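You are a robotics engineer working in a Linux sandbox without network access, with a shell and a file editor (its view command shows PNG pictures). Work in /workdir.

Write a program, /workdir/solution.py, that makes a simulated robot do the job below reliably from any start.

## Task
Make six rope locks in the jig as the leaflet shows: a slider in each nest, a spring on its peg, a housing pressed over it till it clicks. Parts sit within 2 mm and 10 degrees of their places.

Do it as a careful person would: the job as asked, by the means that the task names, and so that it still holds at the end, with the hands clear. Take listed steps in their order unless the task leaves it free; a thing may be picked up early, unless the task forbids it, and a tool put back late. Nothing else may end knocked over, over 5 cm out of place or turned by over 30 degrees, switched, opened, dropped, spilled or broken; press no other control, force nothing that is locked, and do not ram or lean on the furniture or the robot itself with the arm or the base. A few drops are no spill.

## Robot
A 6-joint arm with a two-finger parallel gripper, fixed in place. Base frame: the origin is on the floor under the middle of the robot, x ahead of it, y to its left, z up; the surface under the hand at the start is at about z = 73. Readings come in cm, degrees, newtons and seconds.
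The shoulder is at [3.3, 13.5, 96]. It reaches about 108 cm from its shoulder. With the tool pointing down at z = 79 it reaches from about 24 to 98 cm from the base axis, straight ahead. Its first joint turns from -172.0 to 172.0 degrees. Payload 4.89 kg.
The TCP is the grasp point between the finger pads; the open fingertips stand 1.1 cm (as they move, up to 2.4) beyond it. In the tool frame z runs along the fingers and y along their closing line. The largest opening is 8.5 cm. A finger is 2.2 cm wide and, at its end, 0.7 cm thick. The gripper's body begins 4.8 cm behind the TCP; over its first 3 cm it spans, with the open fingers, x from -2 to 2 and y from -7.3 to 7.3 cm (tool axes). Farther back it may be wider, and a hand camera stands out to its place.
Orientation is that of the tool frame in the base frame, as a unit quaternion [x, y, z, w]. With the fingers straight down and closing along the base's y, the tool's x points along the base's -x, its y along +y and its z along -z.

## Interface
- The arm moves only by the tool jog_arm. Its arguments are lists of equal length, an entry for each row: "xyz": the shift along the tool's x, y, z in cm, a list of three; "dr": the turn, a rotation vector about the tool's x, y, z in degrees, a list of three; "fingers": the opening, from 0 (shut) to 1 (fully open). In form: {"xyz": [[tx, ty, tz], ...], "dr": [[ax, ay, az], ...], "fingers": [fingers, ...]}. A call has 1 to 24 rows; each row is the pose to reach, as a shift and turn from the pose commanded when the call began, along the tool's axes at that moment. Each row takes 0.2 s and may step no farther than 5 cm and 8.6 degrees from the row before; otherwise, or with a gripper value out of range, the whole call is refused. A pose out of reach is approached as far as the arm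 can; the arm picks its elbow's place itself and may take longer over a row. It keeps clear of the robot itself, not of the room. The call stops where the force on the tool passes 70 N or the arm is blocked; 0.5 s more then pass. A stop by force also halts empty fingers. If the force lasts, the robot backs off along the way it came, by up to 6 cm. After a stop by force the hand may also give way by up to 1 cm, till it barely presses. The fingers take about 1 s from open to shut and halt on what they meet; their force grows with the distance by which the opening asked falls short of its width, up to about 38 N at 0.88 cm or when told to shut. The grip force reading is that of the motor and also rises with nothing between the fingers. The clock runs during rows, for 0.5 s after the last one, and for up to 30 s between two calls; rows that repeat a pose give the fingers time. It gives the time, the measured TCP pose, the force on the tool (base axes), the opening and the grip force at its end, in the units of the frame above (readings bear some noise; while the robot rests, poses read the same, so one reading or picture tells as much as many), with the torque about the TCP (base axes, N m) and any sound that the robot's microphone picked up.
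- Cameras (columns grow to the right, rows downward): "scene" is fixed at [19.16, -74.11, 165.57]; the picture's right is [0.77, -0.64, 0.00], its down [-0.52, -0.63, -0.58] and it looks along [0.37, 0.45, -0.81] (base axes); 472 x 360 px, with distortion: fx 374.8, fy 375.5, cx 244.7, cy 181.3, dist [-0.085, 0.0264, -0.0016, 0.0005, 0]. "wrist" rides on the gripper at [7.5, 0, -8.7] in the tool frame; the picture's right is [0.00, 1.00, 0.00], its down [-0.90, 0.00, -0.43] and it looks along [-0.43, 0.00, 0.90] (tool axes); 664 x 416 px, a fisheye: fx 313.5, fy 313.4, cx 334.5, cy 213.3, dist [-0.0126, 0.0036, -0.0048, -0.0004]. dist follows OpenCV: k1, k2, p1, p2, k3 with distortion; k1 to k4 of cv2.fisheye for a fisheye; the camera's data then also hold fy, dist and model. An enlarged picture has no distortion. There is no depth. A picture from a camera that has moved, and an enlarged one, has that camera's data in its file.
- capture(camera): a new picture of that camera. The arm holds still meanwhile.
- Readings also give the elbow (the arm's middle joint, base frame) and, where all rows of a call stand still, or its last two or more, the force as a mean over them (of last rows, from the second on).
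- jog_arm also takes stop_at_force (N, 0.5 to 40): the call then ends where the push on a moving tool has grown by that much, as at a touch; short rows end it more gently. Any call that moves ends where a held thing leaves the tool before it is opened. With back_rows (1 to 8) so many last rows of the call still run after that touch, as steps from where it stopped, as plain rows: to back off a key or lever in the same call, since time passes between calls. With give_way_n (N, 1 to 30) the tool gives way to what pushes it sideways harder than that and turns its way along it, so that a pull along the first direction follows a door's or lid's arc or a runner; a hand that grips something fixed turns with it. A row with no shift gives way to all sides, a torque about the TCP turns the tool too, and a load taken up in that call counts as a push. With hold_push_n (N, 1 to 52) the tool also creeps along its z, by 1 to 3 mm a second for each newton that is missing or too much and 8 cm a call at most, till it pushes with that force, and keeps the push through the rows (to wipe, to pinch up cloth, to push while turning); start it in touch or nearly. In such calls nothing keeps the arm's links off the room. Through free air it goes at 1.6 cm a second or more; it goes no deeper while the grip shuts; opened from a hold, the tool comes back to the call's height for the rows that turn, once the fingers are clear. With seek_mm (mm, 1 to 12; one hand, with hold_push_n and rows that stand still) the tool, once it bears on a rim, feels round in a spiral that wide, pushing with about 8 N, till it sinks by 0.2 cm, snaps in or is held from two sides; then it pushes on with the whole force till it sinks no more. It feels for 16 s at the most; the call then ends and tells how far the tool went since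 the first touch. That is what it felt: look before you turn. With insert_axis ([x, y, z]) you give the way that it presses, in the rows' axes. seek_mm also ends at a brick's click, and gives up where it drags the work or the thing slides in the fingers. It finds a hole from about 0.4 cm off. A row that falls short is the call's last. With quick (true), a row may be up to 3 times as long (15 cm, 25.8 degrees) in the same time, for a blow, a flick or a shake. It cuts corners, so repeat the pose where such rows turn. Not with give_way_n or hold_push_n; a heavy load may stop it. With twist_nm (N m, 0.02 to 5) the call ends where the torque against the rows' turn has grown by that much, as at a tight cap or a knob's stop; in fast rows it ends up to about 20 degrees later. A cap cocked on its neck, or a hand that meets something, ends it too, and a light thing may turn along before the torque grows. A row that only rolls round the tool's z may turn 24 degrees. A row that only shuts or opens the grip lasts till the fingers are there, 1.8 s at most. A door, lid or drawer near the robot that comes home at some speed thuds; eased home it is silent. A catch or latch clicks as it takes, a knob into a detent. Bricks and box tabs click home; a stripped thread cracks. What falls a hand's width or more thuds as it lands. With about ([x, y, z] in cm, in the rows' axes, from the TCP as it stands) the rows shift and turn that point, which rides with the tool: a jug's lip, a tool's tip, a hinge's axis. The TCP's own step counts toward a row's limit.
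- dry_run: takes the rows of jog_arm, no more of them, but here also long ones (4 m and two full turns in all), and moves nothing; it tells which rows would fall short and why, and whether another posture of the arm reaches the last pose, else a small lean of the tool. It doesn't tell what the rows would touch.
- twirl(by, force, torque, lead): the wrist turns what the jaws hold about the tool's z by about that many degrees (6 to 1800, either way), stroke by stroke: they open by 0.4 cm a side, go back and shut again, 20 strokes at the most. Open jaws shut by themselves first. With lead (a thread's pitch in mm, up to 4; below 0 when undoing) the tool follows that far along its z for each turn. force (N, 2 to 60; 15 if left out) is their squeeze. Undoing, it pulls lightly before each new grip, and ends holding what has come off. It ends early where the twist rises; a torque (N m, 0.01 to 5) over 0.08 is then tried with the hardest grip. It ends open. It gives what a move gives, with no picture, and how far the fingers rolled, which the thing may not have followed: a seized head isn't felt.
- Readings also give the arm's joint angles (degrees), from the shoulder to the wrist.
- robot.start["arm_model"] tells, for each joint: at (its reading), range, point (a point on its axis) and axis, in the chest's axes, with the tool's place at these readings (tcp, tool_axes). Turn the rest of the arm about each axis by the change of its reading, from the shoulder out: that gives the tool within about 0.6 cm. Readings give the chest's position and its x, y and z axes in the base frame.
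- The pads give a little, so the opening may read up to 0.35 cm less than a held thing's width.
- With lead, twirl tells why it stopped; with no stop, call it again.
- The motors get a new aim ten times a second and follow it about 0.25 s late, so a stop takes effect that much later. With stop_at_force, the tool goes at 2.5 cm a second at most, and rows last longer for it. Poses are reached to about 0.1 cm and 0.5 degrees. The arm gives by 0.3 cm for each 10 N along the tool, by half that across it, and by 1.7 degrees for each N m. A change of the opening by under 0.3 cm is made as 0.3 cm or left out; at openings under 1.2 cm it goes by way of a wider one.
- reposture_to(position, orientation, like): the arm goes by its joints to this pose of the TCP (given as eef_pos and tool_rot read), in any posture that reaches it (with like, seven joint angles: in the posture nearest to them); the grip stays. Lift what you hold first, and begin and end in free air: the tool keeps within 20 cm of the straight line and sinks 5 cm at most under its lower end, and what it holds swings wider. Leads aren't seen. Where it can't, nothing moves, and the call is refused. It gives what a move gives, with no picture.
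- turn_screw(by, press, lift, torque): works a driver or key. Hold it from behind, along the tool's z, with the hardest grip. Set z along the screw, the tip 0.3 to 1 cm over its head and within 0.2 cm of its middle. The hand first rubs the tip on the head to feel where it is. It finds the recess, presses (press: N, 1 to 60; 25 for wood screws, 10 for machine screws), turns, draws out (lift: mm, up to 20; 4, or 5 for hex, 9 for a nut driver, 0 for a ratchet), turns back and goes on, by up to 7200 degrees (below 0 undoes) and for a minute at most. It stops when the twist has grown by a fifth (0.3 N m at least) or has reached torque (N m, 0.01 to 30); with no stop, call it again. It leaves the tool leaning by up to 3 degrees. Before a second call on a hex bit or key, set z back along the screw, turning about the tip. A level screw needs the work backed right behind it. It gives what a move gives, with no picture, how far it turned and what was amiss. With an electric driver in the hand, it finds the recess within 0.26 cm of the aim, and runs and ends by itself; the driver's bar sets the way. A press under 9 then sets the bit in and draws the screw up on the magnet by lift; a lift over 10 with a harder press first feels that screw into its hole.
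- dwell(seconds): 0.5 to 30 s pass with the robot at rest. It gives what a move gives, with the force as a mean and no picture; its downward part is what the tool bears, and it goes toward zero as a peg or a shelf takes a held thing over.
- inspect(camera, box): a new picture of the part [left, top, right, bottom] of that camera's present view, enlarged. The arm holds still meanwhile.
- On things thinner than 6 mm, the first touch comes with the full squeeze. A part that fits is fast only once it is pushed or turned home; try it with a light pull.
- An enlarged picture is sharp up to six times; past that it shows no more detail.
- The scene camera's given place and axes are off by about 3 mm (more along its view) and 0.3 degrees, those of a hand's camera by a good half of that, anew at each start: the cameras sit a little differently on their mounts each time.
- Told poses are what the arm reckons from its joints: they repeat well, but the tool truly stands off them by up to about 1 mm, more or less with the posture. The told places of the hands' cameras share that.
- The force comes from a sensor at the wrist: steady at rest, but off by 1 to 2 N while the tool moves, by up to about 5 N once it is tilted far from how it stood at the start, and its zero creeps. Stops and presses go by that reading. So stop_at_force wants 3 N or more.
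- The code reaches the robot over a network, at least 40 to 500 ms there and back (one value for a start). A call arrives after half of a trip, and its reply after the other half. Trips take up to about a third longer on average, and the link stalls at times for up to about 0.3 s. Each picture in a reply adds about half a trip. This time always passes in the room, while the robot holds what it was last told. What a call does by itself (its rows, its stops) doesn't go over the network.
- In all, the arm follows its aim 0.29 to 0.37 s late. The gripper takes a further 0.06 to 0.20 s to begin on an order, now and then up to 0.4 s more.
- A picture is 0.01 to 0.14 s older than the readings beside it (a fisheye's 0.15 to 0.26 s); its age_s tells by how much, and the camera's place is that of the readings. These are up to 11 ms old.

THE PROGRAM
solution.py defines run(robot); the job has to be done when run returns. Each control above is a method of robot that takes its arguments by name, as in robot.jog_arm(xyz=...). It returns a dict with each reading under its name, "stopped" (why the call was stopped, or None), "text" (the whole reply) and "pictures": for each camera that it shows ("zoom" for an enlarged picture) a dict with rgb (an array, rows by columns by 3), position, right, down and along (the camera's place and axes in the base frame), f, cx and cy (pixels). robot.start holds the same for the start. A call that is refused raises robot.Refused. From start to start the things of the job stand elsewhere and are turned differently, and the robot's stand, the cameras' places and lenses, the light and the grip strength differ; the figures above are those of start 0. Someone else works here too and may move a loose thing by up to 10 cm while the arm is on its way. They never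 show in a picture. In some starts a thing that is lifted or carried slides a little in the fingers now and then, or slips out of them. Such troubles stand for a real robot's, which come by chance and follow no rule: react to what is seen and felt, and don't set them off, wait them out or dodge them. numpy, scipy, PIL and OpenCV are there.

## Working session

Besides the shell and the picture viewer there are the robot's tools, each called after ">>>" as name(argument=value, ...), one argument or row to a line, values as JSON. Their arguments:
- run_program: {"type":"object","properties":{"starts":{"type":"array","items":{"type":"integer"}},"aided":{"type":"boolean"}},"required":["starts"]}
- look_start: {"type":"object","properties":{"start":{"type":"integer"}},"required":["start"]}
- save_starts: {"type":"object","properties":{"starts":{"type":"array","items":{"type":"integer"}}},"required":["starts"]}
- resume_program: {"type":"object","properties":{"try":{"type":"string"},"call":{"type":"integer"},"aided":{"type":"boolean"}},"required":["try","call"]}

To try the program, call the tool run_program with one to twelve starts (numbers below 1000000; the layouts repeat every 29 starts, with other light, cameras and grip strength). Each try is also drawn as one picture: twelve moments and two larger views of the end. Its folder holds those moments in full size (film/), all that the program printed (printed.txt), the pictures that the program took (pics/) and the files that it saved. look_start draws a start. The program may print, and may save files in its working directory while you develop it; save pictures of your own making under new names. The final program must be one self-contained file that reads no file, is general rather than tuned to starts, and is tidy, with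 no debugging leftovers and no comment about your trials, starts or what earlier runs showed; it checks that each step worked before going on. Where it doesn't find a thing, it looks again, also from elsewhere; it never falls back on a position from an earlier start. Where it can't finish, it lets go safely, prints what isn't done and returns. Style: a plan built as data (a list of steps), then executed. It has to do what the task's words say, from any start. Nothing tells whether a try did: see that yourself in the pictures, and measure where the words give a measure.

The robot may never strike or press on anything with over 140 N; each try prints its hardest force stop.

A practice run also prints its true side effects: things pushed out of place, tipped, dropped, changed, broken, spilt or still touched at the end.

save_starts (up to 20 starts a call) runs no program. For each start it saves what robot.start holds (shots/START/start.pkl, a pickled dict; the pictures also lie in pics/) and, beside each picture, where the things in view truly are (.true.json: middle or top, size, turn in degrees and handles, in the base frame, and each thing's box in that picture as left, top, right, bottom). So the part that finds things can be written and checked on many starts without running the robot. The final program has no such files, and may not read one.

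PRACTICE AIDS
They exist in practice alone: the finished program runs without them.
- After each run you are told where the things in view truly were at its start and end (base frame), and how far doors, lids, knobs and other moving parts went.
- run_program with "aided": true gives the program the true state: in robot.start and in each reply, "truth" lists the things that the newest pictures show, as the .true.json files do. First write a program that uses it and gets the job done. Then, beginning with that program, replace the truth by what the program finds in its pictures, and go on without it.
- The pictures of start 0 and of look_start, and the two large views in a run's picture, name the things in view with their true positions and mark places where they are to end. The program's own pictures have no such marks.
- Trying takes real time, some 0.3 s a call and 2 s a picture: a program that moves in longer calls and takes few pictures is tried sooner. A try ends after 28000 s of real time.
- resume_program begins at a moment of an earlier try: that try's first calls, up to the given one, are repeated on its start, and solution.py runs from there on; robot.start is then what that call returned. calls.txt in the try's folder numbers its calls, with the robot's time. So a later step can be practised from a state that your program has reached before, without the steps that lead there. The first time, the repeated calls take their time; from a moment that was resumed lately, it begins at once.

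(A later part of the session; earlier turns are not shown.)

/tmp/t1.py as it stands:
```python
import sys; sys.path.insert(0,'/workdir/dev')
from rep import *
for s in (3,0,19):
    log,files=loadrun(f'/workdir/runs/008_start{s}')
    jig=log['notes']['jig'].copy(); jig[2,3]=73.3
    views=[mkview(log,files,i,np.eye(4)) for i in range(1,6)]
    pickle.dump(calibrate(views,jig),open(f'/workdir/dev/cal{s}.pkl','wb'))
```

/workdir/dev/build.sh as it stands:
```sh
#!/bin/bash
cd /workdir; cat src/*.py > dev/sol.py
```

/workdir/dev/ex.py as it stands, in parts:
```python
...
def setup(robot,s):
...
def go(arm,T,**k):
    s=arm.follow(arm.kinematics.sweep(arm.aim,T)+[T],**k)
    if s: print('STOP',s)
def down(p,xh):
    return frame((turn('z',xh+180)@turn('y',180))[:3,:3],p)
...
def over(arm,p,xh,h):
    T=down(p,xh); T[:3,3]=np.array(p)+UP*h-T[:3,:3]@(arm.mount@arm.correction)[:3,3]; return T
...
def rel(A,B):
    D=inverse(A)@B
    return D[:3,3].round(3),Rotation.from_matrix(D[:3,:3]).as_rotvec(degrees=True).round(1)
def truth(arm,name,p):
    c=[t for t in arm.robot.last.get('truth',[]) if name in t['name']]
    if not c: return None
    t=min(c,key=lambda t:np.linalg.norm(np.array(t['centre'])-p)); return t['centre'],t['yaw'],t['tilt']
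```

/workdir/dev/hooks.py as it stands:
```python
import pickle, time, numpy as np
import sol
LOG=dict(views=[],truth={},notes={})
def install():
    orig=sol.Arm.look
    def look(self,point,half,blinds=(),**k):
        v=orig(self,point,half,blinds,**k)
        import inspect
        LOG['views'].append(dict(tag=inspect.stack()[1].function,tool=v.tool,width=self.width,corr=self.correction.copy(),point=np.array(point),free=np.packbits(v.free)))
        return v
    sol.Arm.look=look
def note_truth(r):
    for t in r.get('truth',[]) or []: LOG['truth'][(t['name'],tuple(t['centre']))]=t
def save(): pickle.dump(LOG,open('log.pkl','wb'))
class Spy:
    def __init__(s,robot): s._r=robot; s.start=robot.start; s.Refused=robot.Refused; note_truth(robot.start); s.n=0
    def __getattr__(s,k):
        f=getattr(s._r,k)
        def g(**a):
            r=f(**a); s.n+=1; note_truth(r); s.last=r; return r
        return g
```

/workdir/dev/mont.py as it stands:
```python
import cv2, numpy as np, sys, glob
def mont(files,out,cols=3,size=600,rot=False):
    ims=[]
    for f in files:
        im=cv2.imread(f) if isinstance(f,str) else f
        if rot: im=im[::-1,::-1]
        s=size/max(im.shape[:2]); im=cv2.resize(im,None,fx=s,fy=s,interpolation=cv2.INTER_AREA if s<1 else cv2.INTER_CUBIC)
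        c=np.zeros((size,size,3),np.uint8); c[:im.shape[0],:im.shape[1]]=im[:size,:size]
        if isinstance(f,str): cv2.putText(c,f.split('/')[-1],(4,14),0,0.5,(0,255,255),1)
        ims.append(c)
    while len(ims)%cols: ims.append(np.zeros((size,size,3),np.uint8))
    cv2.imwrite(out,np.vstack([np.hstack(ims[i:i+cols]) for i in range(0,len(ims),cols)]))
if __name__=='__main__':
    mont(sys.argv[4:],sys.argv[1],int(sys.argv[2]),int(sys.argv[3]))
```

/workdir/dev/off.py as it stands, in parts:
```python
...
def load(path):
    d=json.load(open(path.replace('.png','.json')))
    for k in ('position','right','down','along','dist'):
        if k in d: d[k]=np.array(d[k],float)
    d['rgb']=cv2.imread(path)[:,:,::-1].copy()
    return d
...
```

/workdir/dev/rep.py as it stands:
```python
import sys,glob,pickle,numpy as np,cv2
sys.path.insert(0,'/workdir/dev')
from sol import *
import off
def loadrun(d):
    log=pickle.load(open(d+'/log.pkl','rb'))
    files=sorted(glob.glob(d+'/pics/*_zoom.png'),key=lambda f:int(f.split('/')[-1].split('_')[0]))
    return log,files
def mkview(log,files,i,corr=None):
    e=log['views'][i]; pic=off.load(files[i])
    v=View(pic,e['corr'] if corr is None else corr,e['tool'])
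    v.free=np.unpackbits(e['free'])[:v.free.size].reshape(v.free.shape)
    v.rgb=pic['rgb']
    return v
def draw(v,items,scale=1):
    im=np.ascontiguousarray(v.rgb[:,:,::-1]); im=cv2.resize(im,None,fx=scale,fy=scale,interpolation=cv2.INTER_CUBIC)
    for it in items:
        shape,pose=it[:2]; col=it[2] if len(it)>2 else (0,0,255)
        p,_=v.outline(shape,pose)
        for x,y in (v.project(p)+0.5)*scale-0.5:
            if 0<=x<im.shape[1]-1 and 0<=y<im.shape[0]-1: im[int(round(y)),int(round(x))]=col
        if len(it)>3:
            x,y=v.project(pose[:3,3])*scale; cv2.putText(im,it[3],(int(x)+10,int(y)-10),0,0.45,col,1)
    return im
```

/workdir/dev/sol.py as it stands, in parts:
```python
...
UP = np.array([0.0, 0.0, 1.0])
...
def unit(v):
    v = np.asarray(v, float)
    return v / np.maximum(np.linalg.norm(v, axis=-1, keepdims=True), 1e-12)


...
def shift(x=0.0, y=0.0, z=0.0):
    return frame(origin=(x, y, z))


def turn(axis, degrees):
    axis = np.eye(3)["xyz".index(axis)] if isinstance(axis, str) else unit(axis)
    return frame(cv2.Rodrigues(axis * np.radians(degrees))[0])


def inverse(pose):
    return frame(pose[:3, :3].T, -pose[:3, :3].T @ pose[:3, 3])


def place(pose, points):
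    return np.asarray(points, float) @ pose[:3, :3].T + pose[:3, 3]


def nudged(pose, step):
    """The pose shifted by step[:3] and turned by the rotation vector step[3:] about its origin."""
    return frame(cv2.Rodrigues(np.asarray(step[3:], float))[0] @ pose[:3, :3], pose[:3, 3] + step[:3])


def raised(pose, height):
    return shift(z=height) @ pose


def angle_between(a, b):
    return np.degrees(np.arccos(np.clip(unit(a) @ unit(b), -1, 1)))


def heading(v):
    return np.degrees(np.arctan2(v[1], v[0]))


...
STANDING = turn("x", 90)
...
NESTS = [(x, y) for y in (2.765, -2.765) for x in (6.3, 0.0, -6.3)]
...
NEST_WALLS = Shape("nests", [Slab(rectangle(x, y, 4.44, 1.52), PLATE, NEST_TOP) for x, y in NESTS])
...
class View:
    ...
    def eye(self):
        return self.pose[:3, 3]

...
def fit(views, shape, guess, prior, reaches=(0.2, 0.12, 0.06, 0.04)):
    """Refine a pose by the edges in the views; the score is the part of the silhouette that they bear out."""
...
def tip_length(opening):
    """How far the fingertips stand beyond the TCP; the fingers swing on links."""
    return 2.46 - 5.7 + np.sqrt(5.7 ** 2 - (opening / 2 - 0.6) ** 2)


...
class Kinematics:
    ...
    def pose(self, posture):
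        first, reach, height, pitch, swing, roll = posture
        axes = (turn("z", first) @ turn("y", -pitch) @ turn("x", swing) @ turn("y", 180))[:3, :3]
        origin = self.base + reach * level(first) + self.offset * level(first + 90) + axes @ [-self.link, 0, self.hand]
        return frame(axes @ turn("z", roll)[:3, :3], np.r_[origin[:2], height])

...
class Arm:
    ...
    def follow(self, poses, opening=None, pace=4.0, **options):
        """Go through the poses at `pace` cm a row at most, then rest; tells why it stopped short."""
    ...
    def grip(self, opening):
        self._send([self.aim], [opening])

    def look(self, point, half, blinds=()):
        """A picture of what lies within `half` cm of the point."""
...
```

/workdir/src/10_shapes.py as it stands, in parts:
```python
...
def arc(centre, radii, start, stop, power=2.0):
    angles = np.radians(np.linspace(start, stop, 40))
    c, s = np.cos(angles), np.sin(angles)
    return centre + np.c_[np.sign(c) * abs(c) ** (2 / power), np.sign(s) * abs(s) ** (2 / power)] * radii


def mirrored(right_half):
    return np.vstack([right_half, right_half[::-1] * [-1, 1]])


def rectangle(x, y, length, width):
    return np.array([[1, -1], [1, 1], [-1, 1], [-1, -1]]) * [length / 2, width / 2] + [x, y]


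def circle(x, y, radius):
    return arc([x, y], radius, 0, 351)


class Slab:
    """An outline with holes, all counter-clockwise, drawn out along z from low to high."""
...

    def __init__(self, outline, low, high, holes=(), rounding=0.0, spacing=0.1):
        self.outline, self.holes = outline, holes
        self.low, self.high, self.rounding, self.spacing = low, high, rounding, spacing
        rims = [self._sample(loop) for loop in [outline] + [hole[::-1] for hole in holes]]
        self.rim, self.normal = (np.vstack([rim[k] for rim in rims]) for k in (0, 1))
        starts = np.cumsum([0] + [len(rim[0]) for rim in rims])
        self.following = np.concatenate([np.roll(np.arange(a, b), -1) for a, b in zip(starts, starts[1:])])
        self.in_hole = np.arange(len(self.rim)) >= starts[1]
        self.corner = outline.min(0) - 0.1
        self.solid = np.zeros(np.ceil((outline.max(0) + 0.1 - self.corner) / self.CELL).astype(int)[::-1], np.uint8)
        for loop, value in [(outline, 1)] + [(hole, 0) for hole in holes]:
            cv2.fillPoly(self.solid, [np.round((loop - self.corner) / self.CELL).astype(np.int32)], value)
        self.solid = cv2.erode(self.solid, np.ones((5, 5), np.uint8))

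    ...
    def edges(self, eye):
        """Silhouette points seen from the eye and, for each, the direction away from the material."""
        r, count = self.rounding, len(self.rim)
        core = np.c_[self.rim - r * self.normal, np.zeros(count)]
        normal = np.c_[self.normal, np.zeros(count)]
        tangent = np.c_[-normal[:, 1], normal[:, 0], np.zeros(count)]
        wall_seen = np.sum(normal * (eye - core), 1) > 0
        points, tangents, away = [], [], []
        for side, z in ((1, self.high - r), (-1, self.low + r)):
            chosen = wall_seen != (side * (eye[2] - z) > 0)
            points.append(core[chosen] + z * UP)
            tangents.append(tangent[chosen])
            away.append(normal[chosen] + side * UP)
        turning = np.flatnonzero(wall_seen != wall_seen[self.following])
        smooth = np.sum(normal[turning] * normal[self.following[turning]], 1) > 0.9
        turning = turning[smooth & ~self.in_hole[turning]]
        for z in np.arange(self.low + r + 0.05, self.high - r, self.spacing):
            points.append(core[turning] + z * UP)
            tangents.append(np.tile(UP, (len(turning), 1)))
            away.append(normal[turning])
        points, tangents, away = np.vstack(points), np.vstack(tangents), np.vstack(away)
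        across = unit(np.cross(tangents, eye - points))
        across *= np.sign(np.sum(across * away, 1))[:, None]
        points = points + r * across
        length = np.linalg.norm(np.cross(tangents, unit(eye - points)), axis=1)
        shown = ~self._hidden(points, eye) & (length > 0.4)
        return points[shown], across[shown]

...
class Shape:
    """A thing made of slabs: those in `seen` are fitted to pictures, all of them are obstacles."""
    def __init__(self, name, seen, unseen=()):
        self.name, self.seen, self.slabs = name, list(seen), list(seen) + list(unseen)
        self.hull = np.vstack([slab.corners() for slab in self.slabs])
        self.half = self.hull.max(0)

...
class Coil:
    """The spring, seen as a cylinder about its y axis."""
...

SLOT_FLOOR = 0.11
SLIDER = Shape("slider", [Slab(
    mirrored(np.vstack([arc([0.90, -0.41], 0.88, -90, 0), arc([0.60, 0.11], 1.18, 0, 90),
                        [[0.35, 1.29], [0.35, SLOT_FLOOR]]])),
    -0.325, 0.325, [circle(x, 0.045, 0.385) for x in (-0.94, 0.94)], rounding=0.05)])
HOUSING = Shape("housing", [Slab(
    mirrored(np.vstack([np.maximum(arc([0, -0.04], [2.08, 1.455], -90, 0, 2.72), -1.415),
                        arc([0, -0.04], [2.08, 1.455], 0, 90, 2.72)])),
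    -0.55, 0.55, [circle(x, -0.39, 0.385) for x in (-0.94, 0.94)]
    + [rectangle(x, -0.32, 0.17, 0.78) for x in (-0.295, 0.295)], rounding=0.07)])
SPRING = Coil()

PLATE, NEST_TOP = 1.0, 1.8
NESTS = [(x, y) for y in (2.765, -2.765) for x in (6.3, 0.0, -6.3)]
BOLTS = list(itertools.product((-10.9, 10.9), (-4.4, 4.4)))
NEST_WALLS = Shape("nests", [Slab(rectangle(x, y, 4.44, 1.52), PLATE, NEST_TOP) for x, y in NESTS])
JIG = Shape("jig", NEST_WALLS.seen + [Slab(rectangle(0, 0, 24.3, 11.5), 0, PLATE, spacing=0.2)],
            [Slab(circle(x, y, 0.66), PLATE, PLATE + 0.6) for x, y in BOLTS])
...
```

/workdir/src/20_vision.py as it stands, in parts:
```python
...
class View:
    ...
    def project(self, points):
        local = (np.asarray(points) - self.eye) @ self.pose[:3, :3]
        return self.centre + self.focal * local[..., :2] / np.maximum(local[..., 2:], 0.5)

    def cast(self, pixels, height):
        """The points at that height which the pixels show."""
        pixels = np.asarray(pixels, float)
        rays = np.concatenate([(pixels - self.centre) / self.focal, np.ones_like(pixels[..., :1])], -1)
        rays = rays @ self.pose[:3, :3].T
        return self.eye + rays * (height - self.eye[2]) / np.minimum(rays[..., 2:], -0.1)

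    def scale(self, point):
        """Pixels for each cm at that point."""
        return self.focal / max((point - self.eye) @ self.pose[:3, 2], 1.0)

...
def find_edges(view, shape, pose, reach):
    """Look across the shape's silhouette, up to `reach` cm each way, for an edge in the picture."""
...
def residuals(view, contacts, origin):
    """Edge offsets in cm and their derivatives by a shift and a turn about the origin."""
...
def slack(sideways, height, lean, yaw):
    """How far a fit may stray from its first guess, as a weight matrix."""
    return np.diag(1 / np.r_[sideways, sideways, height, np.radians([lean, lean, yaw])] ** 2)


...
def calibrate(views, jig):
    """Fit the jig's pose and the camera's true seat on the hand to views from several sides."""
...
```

View /tmp/m.png

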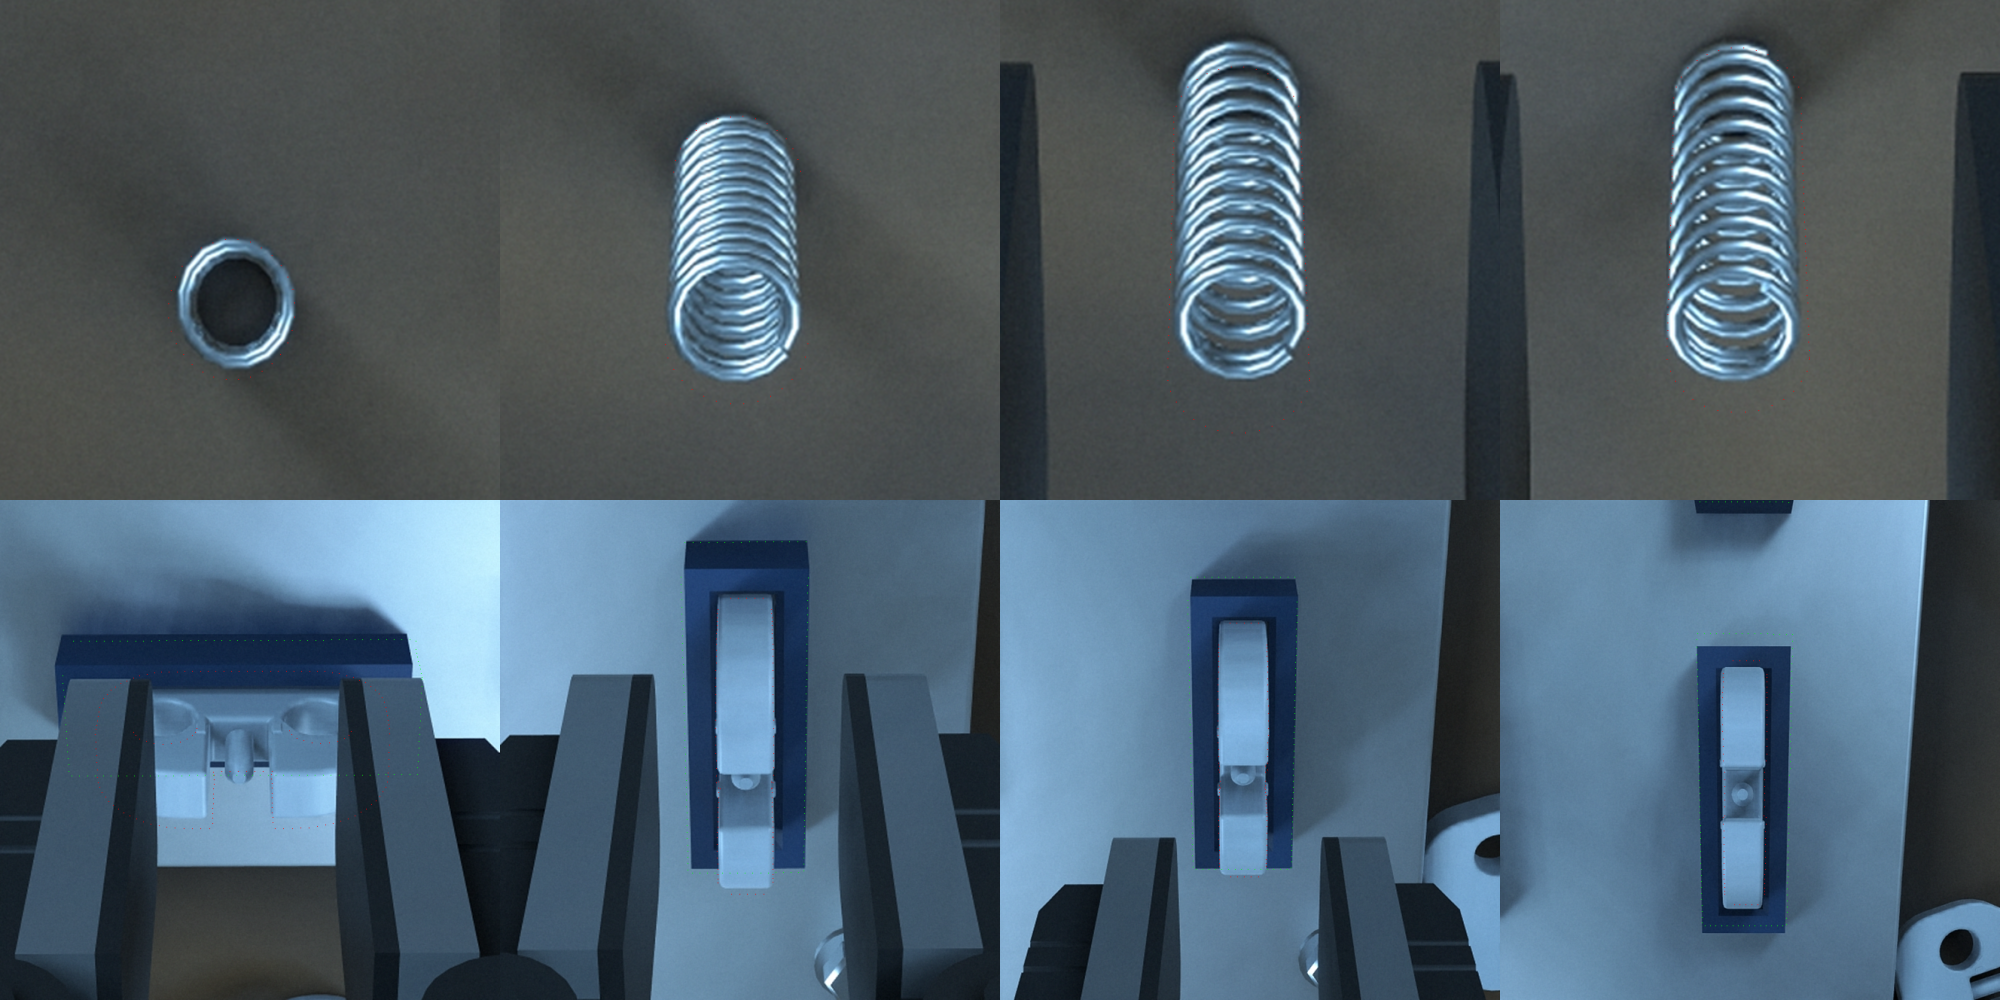

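```bash
cd /workdir; cat > /tmp/t5.py <<'EOF'
import sys; sys.path.insert(0,'/workdir/dev')
from rep import *
np.set_printoptions(precision=3,suppress=True,linewidth=200)
a=cv2.imread('runs/008_start0/pics/000_wrist.png',0).astype(np.float32); b=cv2.imread('runs/009_start0/pics/000_wrist.png',0).astype(np.float32)
print(cv2.phaseCorrelate(a,b),abs(a-b).mean())
jig,corr=pickle.load(open('/workdir/dev/cal0.pkl','rb'))
log,files=loadrun('/workdir/runs/008_start0'); C=[mkview(log,files,i) for i in range(1,6)]
log,files=loadrun('/workdir/runs/010_start0'); files=files[-10:]
V=[mkview(log,files,i) for i in range(10)]
log2,files2=loadrun('/workdir/runs/009_start0')
W=[mkview(log2,files2,i) for i in range(7)]
for views in (C,V[4:6]+W,C+V[4:6]+W):
    j,c=calibrate(views,jig)
    print('cal',j[:3,3].round(2),heading(j[:3,0]).round(2),c[:3,3].round(2),Rotation.from_matrix(c[:3,:3]).as_rotvec(degrees=True).round(2))
    for v in C+V[4:6]+W:
        v.pose=v.told@c
        f=fit([v],NEST_WALLS,j,slack(0.3,0.001,0.001,0.01),(0.15,0.08,0.04)); print('   nest',round(f.score,2),round(f.share,2),(f.pose-j)[:3,3]@v.tool[:3,:3], round(angle_between(v.eye-v.cast([332,332],75),UP)))
EOF
python3 /tmp/t5.py
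```

```text
((0.5, 0.0), 1.0) 0.0
cal [ 58.02 -29.02  73.03] -89.93 [ 0.09 -0.02  0.05] [-0.04  0.05  0.11]
   nest 0.93 1.0 [ 0.003  0.004 -0.   ] 9
   nest 0.94 1.0 [ 0.011 -0.014  0.   ] 9
   nest 0.93 1.0 [ 0.011 -0.001  0.   ] 8
   nest 0.95 1.0 [-0.006  0.005  0.   ] 9
   nest 0.91 1.0 [ 0.002  0.006 -0.001] 34
   nest 0.86 0.1 [ 0.093 -0.103  0.   ] 33
   nest 0.88 0.17 [0.021 0.029 0.   ] 33
   nest 0.96 0.26 [-0.002  0.025 -0.   ] 1
   nest 0.97 0.23 [ 0.122 -0.049 -0.   ] 26
   nest 0.97 0.29 [ 0.114 -0.027  0.   ] 34
   nest 0.8 0.38 [-0.041  0.022  0.   ] 26
   nest 0.85 0.08 [0.004 0.006 0.   ] 33
   nest 0.88 0.17 [-0.029  0.023  0.   ] 26
   nest 0.95 0.19 [-0.145 -0.016 -0.   ] 2
cal [ 58.   -29.1   72.84] -90.02 [0.06 0.02 0.02] [0.14 0.02 0.23]
   nest 0.59 1.0 [ 0.029  0.032 -0.   ] 8
   nest 0.7 1.0 [-0.06  -0.011  0.   ] 9
   nest 0.62 1.0 [ 0.074 -0.017 -0.   ] 8
   nest 0.56 1.0 [ 0.038 -0.036  0.   ] 8
   nest 0.72 1.0 [-0.066  0.034  0.031] 33
   nest 0.8 0.1 [-0.023 -0.047  0.   ] 33
   nest 0.94 0.17 [0.028 0.014 0.   ] 33
   nest 0.97 0.27 [-0.01   0.084 -0.   ] 2
   nest 0.89 0.23 [ 0.01   0.005 -0.   ] 26
   nest 0.92 0.3 [ 0.011 -0.038 -0.   ] 34
   nest 0.85 0.38 [-0.014 -0.009 -0.   ] 26
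   nest 0.9 0.08 [ 0.011 -0.     0.   ] 32
   nest 0.94 0.17 [0.003 0.017 0.   ] 26
   nest 0.89 0.19 [-0.04  -0.006 -0.   ] 2
cal [ 58.03 -29.02  73.02] -90.12 [ 0.03 -0.    0.02] [0.   0.13 0.34]
   nest 0.9 1.0 [ 0.004 -0.001 -0.   ] 9
   nest 0.93 1.0 [ 0.015 -0.018  0.   ] 9
   nest 0.92 1.0 [ 0.016 -0.004  0.   ] 8
   nest 0.92 1.0 [-0.004 -0.001 -0.   ] 9
   nest 0.91 1.0 [ 0.003  0.008 -0.002] 33
   nest 0.84 0.1 [ 0.056 -0.126  0.001] 33
   nest 0.9 0.17 [0.019 0.009 0.   ] 33
   nest 0.97 0.26 [-0.01  0.02 -0.  ] 2
   nest 0.85 0.22 [ 0.093 -0.011 -0.   ] 26
   nest 0.98 0.29 [ 0.089 -0.074  0.   ] 34
   nest 0.85 0.38 [-0.035  0.006 -0.   ] 26
   nest 0.87 0.08 [ 0.    -0.013 -0.   ] 33
   nest 0.9 0.17 [-0.027  0.011 -0.   ] 26
   nest 0.95 0.19 [-0.121 -0.002 -0.   ] 2
```

```bash
cd /workdir; cat > solution.py <<'EOF'
import sys; sys.path.insert(0,'/workdir/dev')
from ex import *
def run(robot):
    robot,arm,jig=setup(robot,0)
    c=jig[:3,3]+UP*1.8
    go(arm,over(arm,c,180,20),opening=8.5)
    def meas(tag):
        v=arm.look(c,8); f=fit([v],NEST_WALLS,jig,slack(0.3,0.001,0.001,0.5),(0.25,0.15,0.08,0.04))
        g=fit([v],NEST_WALLS,f.pose,slack(0.3,0.5,0.001,0.5),(0.15,0.08,0.04))
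        print(tag,round(f.score,2),(f.pose-jig)[:2,3],round(heading(f.pose[:3,0])-heading(jig[:3,0]),2),'|',round(g.score,2),(g.pose-jig)[:3,3],np.array(arm.reply['joint angles']))
    for dx in (0,-2,-4,-6,-8,-6,-4,-2,0):
        go(arm,shift(dx)@over(arm,c,180,17)); meas(f'dx{dx}')
        if dx in (-8,0): robot.dwell(seconds=1.5); meas('  dwell')
    for dy in (2,4,2,0,-2,-4,-2,0):
        go(arm,shift(0,dy)@over(arm,c,180,17)); meas(f'dy{dy}')
    for h in (20,24,28,24,20,17):
        go(arm,over(arm,c,180,h)); meas(f'h{h}')
    hooks.save()
EOF
```

```text
(no output)
```

>>> resume_program(
  try="009_start0",
  call=66,
)

```text
start 0: the program ran to its end; ended at 148 s after 53 calls; force stops 0; side effects: none; picture: runs/011_start0/film.png
truly, at the start (base frame, cm): rope lock slider middle [65.4, -39.1, 73.3], turned -71.0 degrees; rope lock spring middle [43.0, -34.1, 74.0], turned 56.0 degrees; rope lock slider middle [67.9, -48.6, 74.3], turned -104.0 degrees; rope lock slider middle [55.3, -25.9, 75.3], turned -32.0 degrees; rope lock slider middle [54.4, -32.7, 75.3], turned 2.0 degrees; rope lock slider middle [60.6, -16.9, 75.3], turned -102.0 degrees; rope lock spring middle [70.0, -42.9, 74.0], turned 85.0 degrees; rope lock slider middle [59.8, -45.4, 75.5], turned 61.0 degrees; rope lock spring middle [67.8, -57.6, 74.0], turned -40.0 degrees; rope lock housing middle [58.5, -9.7, 74.8], turned 71.0 degrees; rope lock housing middle [47.1, -13.6, 73.6], turned 71.0 degrees; rope lock housing middle [40.6, -17.8, 73.6], turned -11.0 degrees; rope lock housing middle [68.7, -34.9, 73.6], turned 121.0 degrees; rope lock housing middle [59.7, 9.0, 73.6], turned 39.0 degrees; rope lock housing middle [47.3, -26.2, 73.6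], turned -141.0 degrees; housing rack middle [61.3, -5.9, 73.9], turned -89.0 degrees
truly, at the end (base frame, cm): rope lock slider middle [65.4, -39.1, 73.3], turned -71.0 degrees; rope lock spring middle [43.0, -34.1, 74.0], turned 56.0 degrees; rope lock slider middle [67.9, -48.6, 74.3], turned -104.0 degrees; rope lock slider middle [55.3, -25.9, 75.3], turned -32.0 degrees; rope lock slider middle [60.8, -35.3, 75.3], turned -90.0 degrees; rope lock slider middle [60.6, -16.9, 75.3], turned -102.0 degrees; rope lock spring middle [70.0, -42.9, 74.0], turned 85.0 degrees; rope lock slider middle [59.8, -45.4, 75.5], turned 61.0 degrees; rope lock spring middle [67.8, -57.6, 74.0], turned -40.0 degrees; rope lock housing middle [58.5, -9.7, 74.8], turned 71.0 degrees; rope lock housing middle [47.1, -13.6, 73.6], turned 71.0 degrees; rope lock housing middle [40.6, -17.8, 73.6], turned -11.0 degrees; rope lock housing middle [68.7, -34.9, 73.6], turned 121.0 degrees; rope lock housing middle [59.7, 9.0, 73.6], turned 39.0 degrees; rope lock housing middle [47.3, -26.2, 73.6], turned -141.0 degrees; rope lock leaflet middle [83.7, -29.5, 86.3], turned -91.0 degrees
.4  89.8 -37.6]
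  dwell 0.82 [ 0.05 -0.01] 0.0 | 0.95 [ 0.05 -0.01 -0.1 ] [-37.7  34.    0.   93.5 127.4  89.8 -37.6]
dx-2 0.79 [0.02 0.01] 0.02 | 0.91 [ 0.03  0.01 -0.1 ] [-38.6  32.    0.   96.9 128.8  90.3 -38.5]
dx-4 0.78 [-0.02 -0.01] 0.01 | 0.89 [-0.01 -0.01 -0.1 ] [-39.8  30.1   0.  100.2 130.2  90.3 -39.8]
dx-6 0.76 [-0.05  0.01] 0.01 | 0.88 [-0.02  0.01 -0.11] [-41.1  28.2   0.  103.4 131.6  90.3 -41. ]
dx-8 0.83 [-0.09  0.03] -0.02 | 0.9 [-0.05  0.03 -0.1 ] [-42.5  26.3   0.  106.5 132.8  89.8 -42.5]
  dwell 0.84 [-0.08  0.02] -0.02 | 0.9 [-0.04  0.02 -0.09] [-42.5  26.3   0.  106.5 132.8  89.8 -42.5]
dx-6 0.79 [-0.07 -0.02] -0.01 | 0.87 [-0.04 -0.02 -0.1 ] [-41.2  28.2   0.  103.5 131.6  89.8 -41.2]
dx-4 0.76 [-0.04 -0.01] 0.03 | 0.89 [-0.02 -0.01 -0.1 ] [-40.   30.2   0.  100.2 130.2  89.8 -39.9]
dx-2 0.8 [ 0.   -0.02] -0.0 | 0.92 [ 0.01 -0.01 -0.1 ] [-38.6  32.    0.   96.9 128.9  90.3 -38.6]
dx0 0.84 [ 0.06 -0.03] 0.02 | 0.95 [ 0.06 -0.02 -0.1 ] [-37.5  34.    0.   93.4 127.4  90.3 -37.5]
  dwell 0.84 [ 0.05 -0.02] 0.02 | 0.94 [ 0.05 -0.01 -0.1 ] [-37.5  34.    0.   93.4 127.4  90.3 -37.5]
dy2 0.71 [0.05 0.04] 0.02 | 0.94 [ 0.05  0.03 -0.14] [-36.3  33.    0.   95.2 128.2  89.8 -36.3]
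dy4 0.76 [0.05 0.09] 0.02 | 0.93 [ 0.05  0.06 -0.12] [-34.9  32.2   0.   96.7 128.8  89.8 -34.8]
dy2 0.77 [0.06 0.03] 0.04 | 0.94 [ 0.06  0.02 -0.11] [-36.3  33.    0.   95.2 128.2  89.8 -36.2]
dy0 0.87 [ 0.05 -0.02] 0.01 | 0.94 [ 0.05 -0.02 -0.09] [-37.5  34.    0.   93.5 127.4  90.3 -37.5]
dy-2 0.84 [ 0.07 -0.04] -0.0 | 0.94 [ 0.07 -0.02 -0.09] [-38.9  35.    0.   91.6 126.6  90.3 -38.8]
dy-4 0.79 [ 0.05 -0.08] 0.0 | 0.92 [ 0.05 -0.05 -0.1 ] [-40.4  36.    0.   89.9 125.8  89.8 -40.4]
dy-2 0.77 [ 0.04 -0.04] -0.01 | 0.94 [ 0.04 -0.02 -0.12] [-39.1  34.9   0.   91.8 126.7  89.8 -39. ]
dy0 0.87 [ 0.05 -0.01] 0.0 | 0.95 [ 0.05 -0.01 -0.08] [-37.7  33.9   0.   93.6 127.5  89.8 -37.7]
h20 0.88 [ 0.06 -0.  ] 0.01 | 0.95 [ 0.06 -0.   -0.09] [-37.5  31.6   0.   92.2 123.7  90.3 -37.5]
h24 0.96 [0.05 0.  ] -0.0 | 0.96 [ 0.05  0.   -0.  ] [-37.5  28.8   0.   89.9 118.6  90.3 -37.5]
h28 0.94 [ 0.06 -0.01] -0.0 | 0.96 [ 0.06 -0.01  0.02] [-37.5  26.5   0.   87.1 113.5  90.3 -37.5]
h24 0.97 [ 0.07 -0.  ] 0.02 | 0.96 [ 0.07 -0.   -0.02] [-37.7  28.8   0.   89.9 118.7  89.8 -38.1]
h20 0.9 [ 0.05 -0.01] -0.0 | 0.95 [ 0.05 -0.01 -0.08] [-37.7  31.6   0.   92.2 123.8  89.8 -38.1]
h17 0.86 [ 0.04 -0.02] -0.0 | 0.94 [ 0.04 -0.01 -0.09] [-37.7  34.    0.   93.5 127.5  89.8 -37.6]
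```

```bash
cd /workdir; cat > /tmp/t6.py <<'EOF'
import sys; sys.path.insert(0,'/workdir/dev')
from rep import *
from scipy.optimize import least_squares
np.set_printoptions(precision=3,suppress=True,linewidth=200)
def views0():
    log,files=loadrun('/workdir/runs/008_start0'); C=[mkview(log,files,i) for i in range(1,6)]
    log,files=loadrun('/workdir/runs/011_start0'); n=len(log['views']); files=files[-n:]
    return C+[mkview(log,files,i) for i in range(0,n,2)]
def viewsS(s):
    log,files=loadrun(f'/workdir/runs/008_start{s}'); return [mkview(log,files,i) for i in list(range(1,6))+[8,13]]
for s,V in ((0,views0()),(19,viewsS(19)),(3,viewsS(3))):
    jig,corr=pickle.load(open(f'/workdir/dev/cal{s}.pkl','rb'))
    data=[]
    for v in V:
        v.pose=v.told@corr
        f=fit([v],NEST_WALLS,jig,slack(0.3,0.5,0.001,0.5),(0.25,0.15,0.08,0.05))
        c=find_edges(v,NEST_WALLS,f.pose,0.06)
        loc=place(inverse(f.pose),c.points)
        cen=np.array(NESTS)[np.argmin(np.linalg.norm(loc[:,None,:2]-np.array(NESTS),axis=2),1)]
        data.append((v,c,cen/[6.3,2.765],(loc[:,:2]-cen)/[4.44,1.52],(loc[:,2]-1)/0.8))
    def res(x):
        J=nudged(jig,np.r_[x[:3],0,0,x[3]]); Cc=nudged(np.eye(4),x[4:10]); out=[]
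        for v,c,cen,off,h in data:
            v.pose=v.told@Cc
            P=place(J,np.c_[cen*x[10:12]+off*x[12:14],1+h*x[14]])
            out.append(np.sum((c.targets-v.project(P))*c.normals,1)/v.scale(jig[:3,3])*c.weights)
        return np.concatenate(out+[x[4:7]*0.05,x[7:10]*3])
    x0=np.r_[np.zeros(4),corr[:3,3],0,0,0,6.3,2.765,4.44,1.52,0.8]
    r=least_squares(res,x0,loss='cauchy',f_scale=0.02)
    x=r.x; print(s,'jig',jig[:3,3]+x[:3],'cam',x[4:7],np.degrees(x[7:10]),'dims',x[10:],'med',np.median(abs(r.fun)))
EOF
python3 /tmp/t6.py
```

```text
0 jig [ 58.023 -29.02   73.042] cam [ 0.089  0.092 -0.265] [0.039 0.017 0.213] dims [6.398 2.798 4.485 1.526 0.799] med 0.0059183759175130265
19 jig [ 68.006 -34.047  73.098] cam [ 0.071 -0.011 -0.325] [ 0.126 -0.046  0.16 ] dims [6.418 2.804 4.489 1.525 0.783] med 0.00915791972776739
3 jig [72.147 24.063 73.042] cam [0.348 0.025 0.118] [ 0.027 -0.07  -0.   ] dims [6.409 2.797 4.48  1.523 0.776] med 0.006897362976347517
```

```bash
cd /workdir; python3 - <<'EOF'
s=open('src/10_shapes.py').read()
s=s.replace("for y in (2.765, -2.765) for x in (6.3, 0.0, -6.3)","for y in (2.8, -2.8) for x in (6.4, 0.0, -6.4)").replace("4.44, 1.52","4.49, 1.53").replace("(-10.9, 10.9), (-4.4, 4.4)","(-11.05, 11.05), (-4.45, 4.45)").replace("24.3, 11.5","24.65, 11.65")
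open('src/10_shapes.py','w').write(s)
EOF
dev/build.sh; python3 /tmp/t1.py; cat > /tmp/t3.py <<'EOF'
import sys; sys.path.insert(0,'/workdir/dev')
from rep import *
from mont import mont
from scipy.optimize import least_squares
np.set_printoptions(precision=3,suppress=True,linewidth=200)
log,files=loadrun('/workdir/runs/010_start0'); files=files[-10:]
jig,corr=pickle.load(open('/workdir/dev/cal0.pkl','rb')); print(jig[:3,3],corr[:3,3])
V=[mkview(log,files,i,corr) for i in range(10)]
for shape,vs,c,yaw,z in ((SLIDER,V[0:2],[65.4,-39.1,73.37],-71,0.325),(HOUSING,V[2:4],[47.3,-26.2,73.6],-141,0.55)):
    f=max((fit(vs,shape,shift(*c)@turn('z',yaw+k),slack(0.3,0.001,0.01,5)) for k in (0,180)),key=lambda f:f.score)
    print(shape.name,f.score,f.pose[:3,3])
    pts=[]
    for v in vs:
        cc=find_edges(v,shape,f.pose,0.1); off,_=residuals(v,cc,f.pose[:3,3])
        loc=place(inverse(f.pose),cc.points); q=place(inverse(f.pose),np.array([v.cast(t,p[2]) for t,p in zip(cc.targets,cc.points)]))
        pts.append(np.c_[q,cc.weights])
    pickle.dump(np.vstack(pts),open(f'/tmp/{shape.name}.pkl','wb'))
    P=np.vstack(pts); P=P[P[:,3]>0.7]
    def sdist(Q,poly):
        poly=poly.astype(np.float32); return np.array([cv2.pointPolygonTest(poly,(float(a),float(b)),True) for a,b in Q])
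    outer=P[sdist(P[:,:2],shape.seen[0].outline)<0.12]
    if shape is SLIDER:
        mk=lambda x: mirrored(np.vstack([arc([x[2]-x[3],-x[4]+x[3]],x[3],-90,0),arc([x[2]-x[5],x[4]-x[5]],x[5],0,90),[[x[6],x[4]],[x[6],x[7]]]]))+x[:2]
        x0=[0,0,1.8,0.9,1.3,1.18,0.35,0.11]
    else:
        mk=lambda x: mirrored(np.vstack([np.maximum(arc([0,x[2]],[x[3],x[7]],-90,0,x[5]),[-9,-x[4]]),arc([0,x[2]],[x[3],x[4]-x[2]],0,90,x[6])]))+x[:2]
        x0=[0,0,-0.04,2.1,1.42,2.6,2.72,1.47]
    r=least_squares(lambda x:sdist(outer[:,:2],mk(x)),x0,loss='cauchy',f_scale=0.02,diff_step=None,x_scale=1,jac=lambda x:np.array([(sdist(outer[:,:2],mk(x+e*2e-3))-sdist(outer[:,:2],mk(x-e*2e-3)))/4e-3 for e in np.eye(len(x))]).T)
    print(r.x,np.median(abs(r.fun)),np.percentile(abs(r.fun),90))
    cy=0.045 if shape is SLIDER else -0.39
    for sx in (-0.94,0.94):
        h=P[abs(np.linalg.norm(P[:,:2]-[sx,cy],axis=1)-0.385)<0.09]
        q=least_squares(lambda x:np.linalg.norm(h[:,:2]-x[:2],axis=1)-x[2],[sx,cy,0.385],loss='cauchy',f_scale=0.02); print('hole',q.x-np.r_[r.x[:2],0])
P=shift(43,-34.1,74.09)@STANDING
for v in V[6:]:
    f=fit([v],SPRING,P,slack(0.3,0.001,0.01,1)); print(f.score,f.pose[:3,3])
N=jig@shift(6.4,2.8,1+1.3)@STANDING
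log2,files2=loadrun('/workdir/runs/009_start0')
W=[mkview(log2,files2,i,corr) for i in range(7)]
for v in V[4:6]+W:
    f=fit([v],NEST_WALLS,jig,slack(0.3,0.001,0.001,0.01),(0.15,0.08,0.04)); print('nest',round(f.score,2),round(f.share,2),(f.pose-jig)[:3,3]@v.tool[:3,:3], round(angle_between(v.eye-v.cast([332,332],75),UP)))
EOF
python3 /tmp/t3.py
```

```text
[ 58.025 -29.023  73.026] [ 0.091  0.045 -0.266]
slider 0.7957023125475531 [ 65.371 -39.076  73.37 ]
[-0.     0.005  1.796  0.906  1.3    1.108  0.366  0.108] 0.004746764898300171 0.009575653076171876
hole [-0.96   0.052  0.395]
hole [0.96  0.05  0.395]
housing 0.8796513754143044 [ 47.275 -26.215  73.6  ]
[-0.001 -0.003 -0.019  2.1    1.423  2.713  2.696  1.452] 0.011639483549330296 0.015137250303546023
hole [-0.959 -0.395  0.392]
hole [ 0.959 -0.394  0.393]
0.6827276921574814 [ 43.04  -34.127  74.09 ]
0.5057689874582644 [ 43.052 -34.084  74.09 ]
0.6116310355544918 [ 43.072 -34.121  74.09 ]
0.5873148804411716 [ 43.015 -34.149  74.09 ]
nest 0.77 0.09 [ 0.022 -0.01   0.   ] 33
nest 0.94 0.17 [ 0.015 -0.005  0.   ] 33
nest 0.93 0.26 [ 0.017  0.072 -0.   ] 1
nest 0.99 0.23 [-0.003  0.011 -0.   ] 26
nest 1.0 0.3 [-0.006  0.021  0.   ] 34
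nest 0.97 0.38 [-0.006 -0.03  -0.   ] 26
nest 0.91 0.08 [ 0.024 -0.026 -0.   ] 33
nest 0.94 0.17 [ 0.014 -0.012 -0.   ] 26
nest 1.0 0.19 [ 0.021 -0.052 -0.   ] 2
```

```bash
cd /workdir; python3 - <<'EOF'
s=open('src/10_shapes.py').read()
old=s[s.index('SLOT_FLOOR = 0.11'):s.index('SPRING = Coil()')]
new='''SLOT_FLOOR = 0.11
SLIDER = Shape("slider", [Slab(
    mirrored(np.vstack([arc([0.9, -0.4], 0.9, -90, 0), arc([0.69, 0.19], 1.11, 0, 90),
                        [[0.365, 1.3], [0.365, SLOT_FLOOR]]])),
    -0.33, 0.33, [circle(x, 0.05, 0.395) for x in (-0.96, 0.96)], rounding=0.05,
    creases=[(-0.38, 1.285), (0.38, 1.285)])])
HOUSING = Shape("housing", [Slab(
    mirrored(np.vstack([np.maximum(arc([0, -0.02], [2.1, 1.45], -90, 0, 2.7), [0, -1.42]),
                        arc([0, -0.02], [2.1, 1.44], 0, 90, 2.7)])),
    -0.555, 0.555, [circle(x, -0.395, 0.393) for x in (-0.96, 0.96)]
    + [rectangle(x, -0.325, 0.17, 0.79) for x in (-0.3, 0.3)], rounding=0.07)])
'''
s=s.replace(old,new)
s=s.replace("def __init__(self, outline, low, high, holes=(), rounding=0.0, spacing=0.1):\n        self.outline, self.holes = outline, holes","def __init__(self, outline, low, high, holes=(), rounding=0.0, spacing=0.1, creases=()):\n        self.outline, self.holes, self.creases = outline, holes, np.reshape(creases, (-1, 2))")
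s=s.replace('''        points, tangents, away = np.vstack(points), np.vstack(tangents), np.vstack(away)
''','''            outward = unit(np.c_[-np.sign(self.creases[:, 0]), np.sign(self.creases[:, 1]), 0 * self.creases[:, 0]])
            points.append(np.c_[self.creases, np.full(len(outward), z)] - r * outward)
            tangents.append(np.tile(UP, (len(outward), 1)))
            away.append(outward)
        points, tangents, away = np.vstack(points), np.vstack(tangents), np.vstack(away)
''')
open('src/10_shapes.py','w').write(s)
EOF
dev/build.sh
cat > solution.py <<'EOF'
import sys; sys.path.insert(0,'/workdir/dev')
from ex import *
def run(robot):
    robot,arm,jig=setup(robot,0)
    N=jig@shift(6.4,2.8,1+1.3)@STANDING
    go(arm,over(arm,N[:3,3],180,17),opening=3)
    v=arm.look(N[:3,3],3.5); f=fit([v],SLIDER,N,slack(0.1,0.01,0.5,1)); print('slider',f.score,rel(N,f.pose)); N2=f.pose
    P=shift(43.04,-34.12,74.05)@STANDING
    G=down(P[:3,3]+UP*(1.05-0.7+tip_length(0.6)),180)
    go(arm,raised(G,4),opening=2.0)
    v=arm.look(P[:3,3],2.5); f=fit([v],SPRING,P,slack(0.2,0.01,0.1,1)); print('again',f.score,rel(P,f.pose))
    print(arm.follow([G],pace=1.0)); print('at',rel(G,arm.pose),arm.force)
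    arm.grip(0); print('grip',arm.width,arm.reply['grip_force'],arm.force,rel(G,arm.pose))
    H=inverse(arm.pose)@P; H[1,3]=0
    arm.follow([raised(G,5)])
    v=arm.look((arm.pose@H)[:3,3],2.5); f=fit([v],SPRING,arm.pose@H,slack(0.3,0.01,5,5)); print('inhand',f.score,f.share,rel(arm.pose@H,f.pose),arm.width)
    S=shift(*(N2[:3,3]+UP*(0.11+1.05)))@STANDING
    T=S@inverse(H)
    go(arm,raised(T,4))
    v=arm.look(N[:3,3]+UP*2,3.5)
    for dx,dy in ((0,0),(0,0.04),(0,0.08),(0,0.12),(0,-0.04),(0,-0.08),(0.1,0),(0.2,0),(0,0)):
        T2=T@shift(dx,dy)
        arm.follow([raised(T2,1.5)])
        s=arm.follow([raised(T2,-0.1)],pace=0.1,stop_at_force=3)
        print(dx,dy,'end',rel(T,arm.pose),arm.force,arm.width,bool(s))
        v=arm.look(N[:3,3]+UP*1.5,2.5)
        arm.follow([raised(arm.aim,1.0)]) if (dx,dy)!=(0,0) else None
    arm.grip(1.4)
    arm.follow([raised(T,4)])
    v=arm.look(N[:3,3]+UP,3.5); print(truth(arm,'spring',N[:3,3]))
    hooks.save()
EOF
```

```text
(no output)
```

>>> resume_program(
  try="009_start0",
  call=66,
  aided=true,
)

```text
start 0: the program ran to its end; ended at 173 s after 47 calls; force stops 0; side effects: none; picture: runs/012_start0/film.png
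truly, at the start (base frame, cm): rope lock slider middle [65.4, -39.1, 73.3], turned -71.0 degrees; rope lock spring middle [43.0, -34.1, 74.0], turned 56.0 degrees; rope lock slider middle [67.9, -48.6, 74.3], turned -104.0 degrees; rope lock slider middle [55.3, -25.9, 75.3], turned -32.0 degrees; rope lock slider middle [54.4, -32.7, 75.3], turned 2.0 degrees; rope lock slider middle [60.6, -16.9, 75.3], turned -102.0 degrees; rope lock spring middle [70.0, -42.9, 74.0], turned 85.0 degrees; rope lock slider middle [59.8, -45.4, 75.5], turned 61.0 degrees; rope lock spring middle [67.8, -57.6, 74.0], turned -40.0 degrees; rope lock housing middle [58.5, -9.7, 74.8], turned 71.0 degrees; rope lock housing middle [47.1, -13.6, 73.6], turned 71.0 degrees; rope lock housing middle [40.6, -17.8, 73.6], turned -11.0 degrees; rope lock housing middle [68.7, -34.9, 73.6], turned 121.0 degrees; rope lock housing middle [59.7, 9.0, 73.6], turned 39.0 degrees; rope lock housing middle [47.3, -26.2, 73.6], turned -141.0 degrees; housing rack middle [61.3, -5.9, 73.9], turned -89.0 degrees
truly, at the end (base frame, cm): rope lock slider middle [65.4, -39.1, 73.3], turned -71.0 degrees; rope lock spring middle [60.7, -35.4, 76.4], turned 56.0 degrees; rope lock slider middle [67.9, -48.6, 74.3], turned -104.0 degrees; rope lock spring middle [43.2, -59.1, 74.0], turned 7.0 degrees; rope lock slider middle [55.3, -25.9, 75.3], turned -32.0 degrees; rope lock spring middle [60.3, -71.0, 74.0], turned -112.0 degrees; rope lock slider middle [60.8, -35.4, 75.3], turned -90.0 degrees; rope lock spring middle [49.2, -60.4, 74.0], turned -168.0 degrees; rope lock slider middle [60.6, -16.9, 75.3], turned -102.0 degrees; rope lock spring middle [70.0, -42.9, 74.0], turned 85.0 degrees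; rope lock slider middle [59.8, -45.4, 75.5], turned 61.0 degrees; rope lock spring middle [67.8, -57.6, 74.0], turned -40.0 degrees; rope lock housing middle [58.5, -9.7, 74.8], turned 71.0 degrees; rope lock housing middle [47.1, -13.6, 73.6], turned 71.0 degrees; rope lock housing middle [40.6, -17.8, 73.6], turned -11.0 degrees; rope lock housing middle [68.7, -34.9, 73.6], turned 121.0 degrees
slider 0.9645673972331706 (array([-0.06,  0.  ,  0.04]), array([-0.,  0., -0.]))
again 0.5382668468217424 (array([ 0.05, -0.  , -0.  ]), array([ 0., -0., -0.]))
None
at (array([-0.01,  0.06,  0.  ]), array([0.1, 0.1, 0.2])) [-0.1  0.1  0.5]
grip 0.58 36.2 [-0.4  0.1  0.7] (array([-0.01,  0.06,  0.  ]), array([0.1, 0.1, 0.2]))
inhand 0.884968093763078 0.21568627450980393 (array([-0.02, -0.  ,  0.  ]), array([-2.3, -0. ,  4.4])) 0.58
0 0 end (array([-0.04, -0.  ,  0.05]), array([0., 0., 0.])) [-0.2  0.   1.3] 0.58 False
0 0.04 end (array([-0.04,  0.07,  0.04]), array([0., 0., 0.])) [-0.3 -0.2  2.6] 0.58 False
0 0.08 end (array([0.01, 0.1 , 0.04]), array([0., 0., 0.])) [-0.2 -0.1  2.5] 0.58 False
0 0.12 end (array([-0.02,  0.08,  0.02]), array([0., 0., 0.])) [-0.8  0.2  0.6] 0.58 True
0 -0.04 end (array([ 0.  , -0.06,  0.04]), array([0., 0., 0.])) [-0.4 -0.1  0.8] 0.58 True
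0 -0.08 end (array([ 0.05, -0.09,  0.04]), array([-0.1,  0. , -0. ])) [0.4 0.7 2.2] 0.58 False
0.1 0 end (array([ 0.06,  0.04, -1.17]), array([0., 0., 0.])) [-0.5  0.1  0.5] 0.58 True
0.2 0 end (array([ 0.2 , -0.  , -1.15]), array([0., 0., 0.])) [0.  0.1 1.1] 0.58 True
0 0 end (array([ 0.01, -0.04,  0.06]), array([0., 0., 0.])) [-0.5  0.4  2.4] 0.58 False
([60.7, -35.4, 76.4], 56.0, 0)
```

```bash
cd /workdir; python3 dev/mont.py /tmp/m.png 5 400 $(ls runs/012_start0/pics/*_zoom.png | tail -14)
```

```text
(no output)
```

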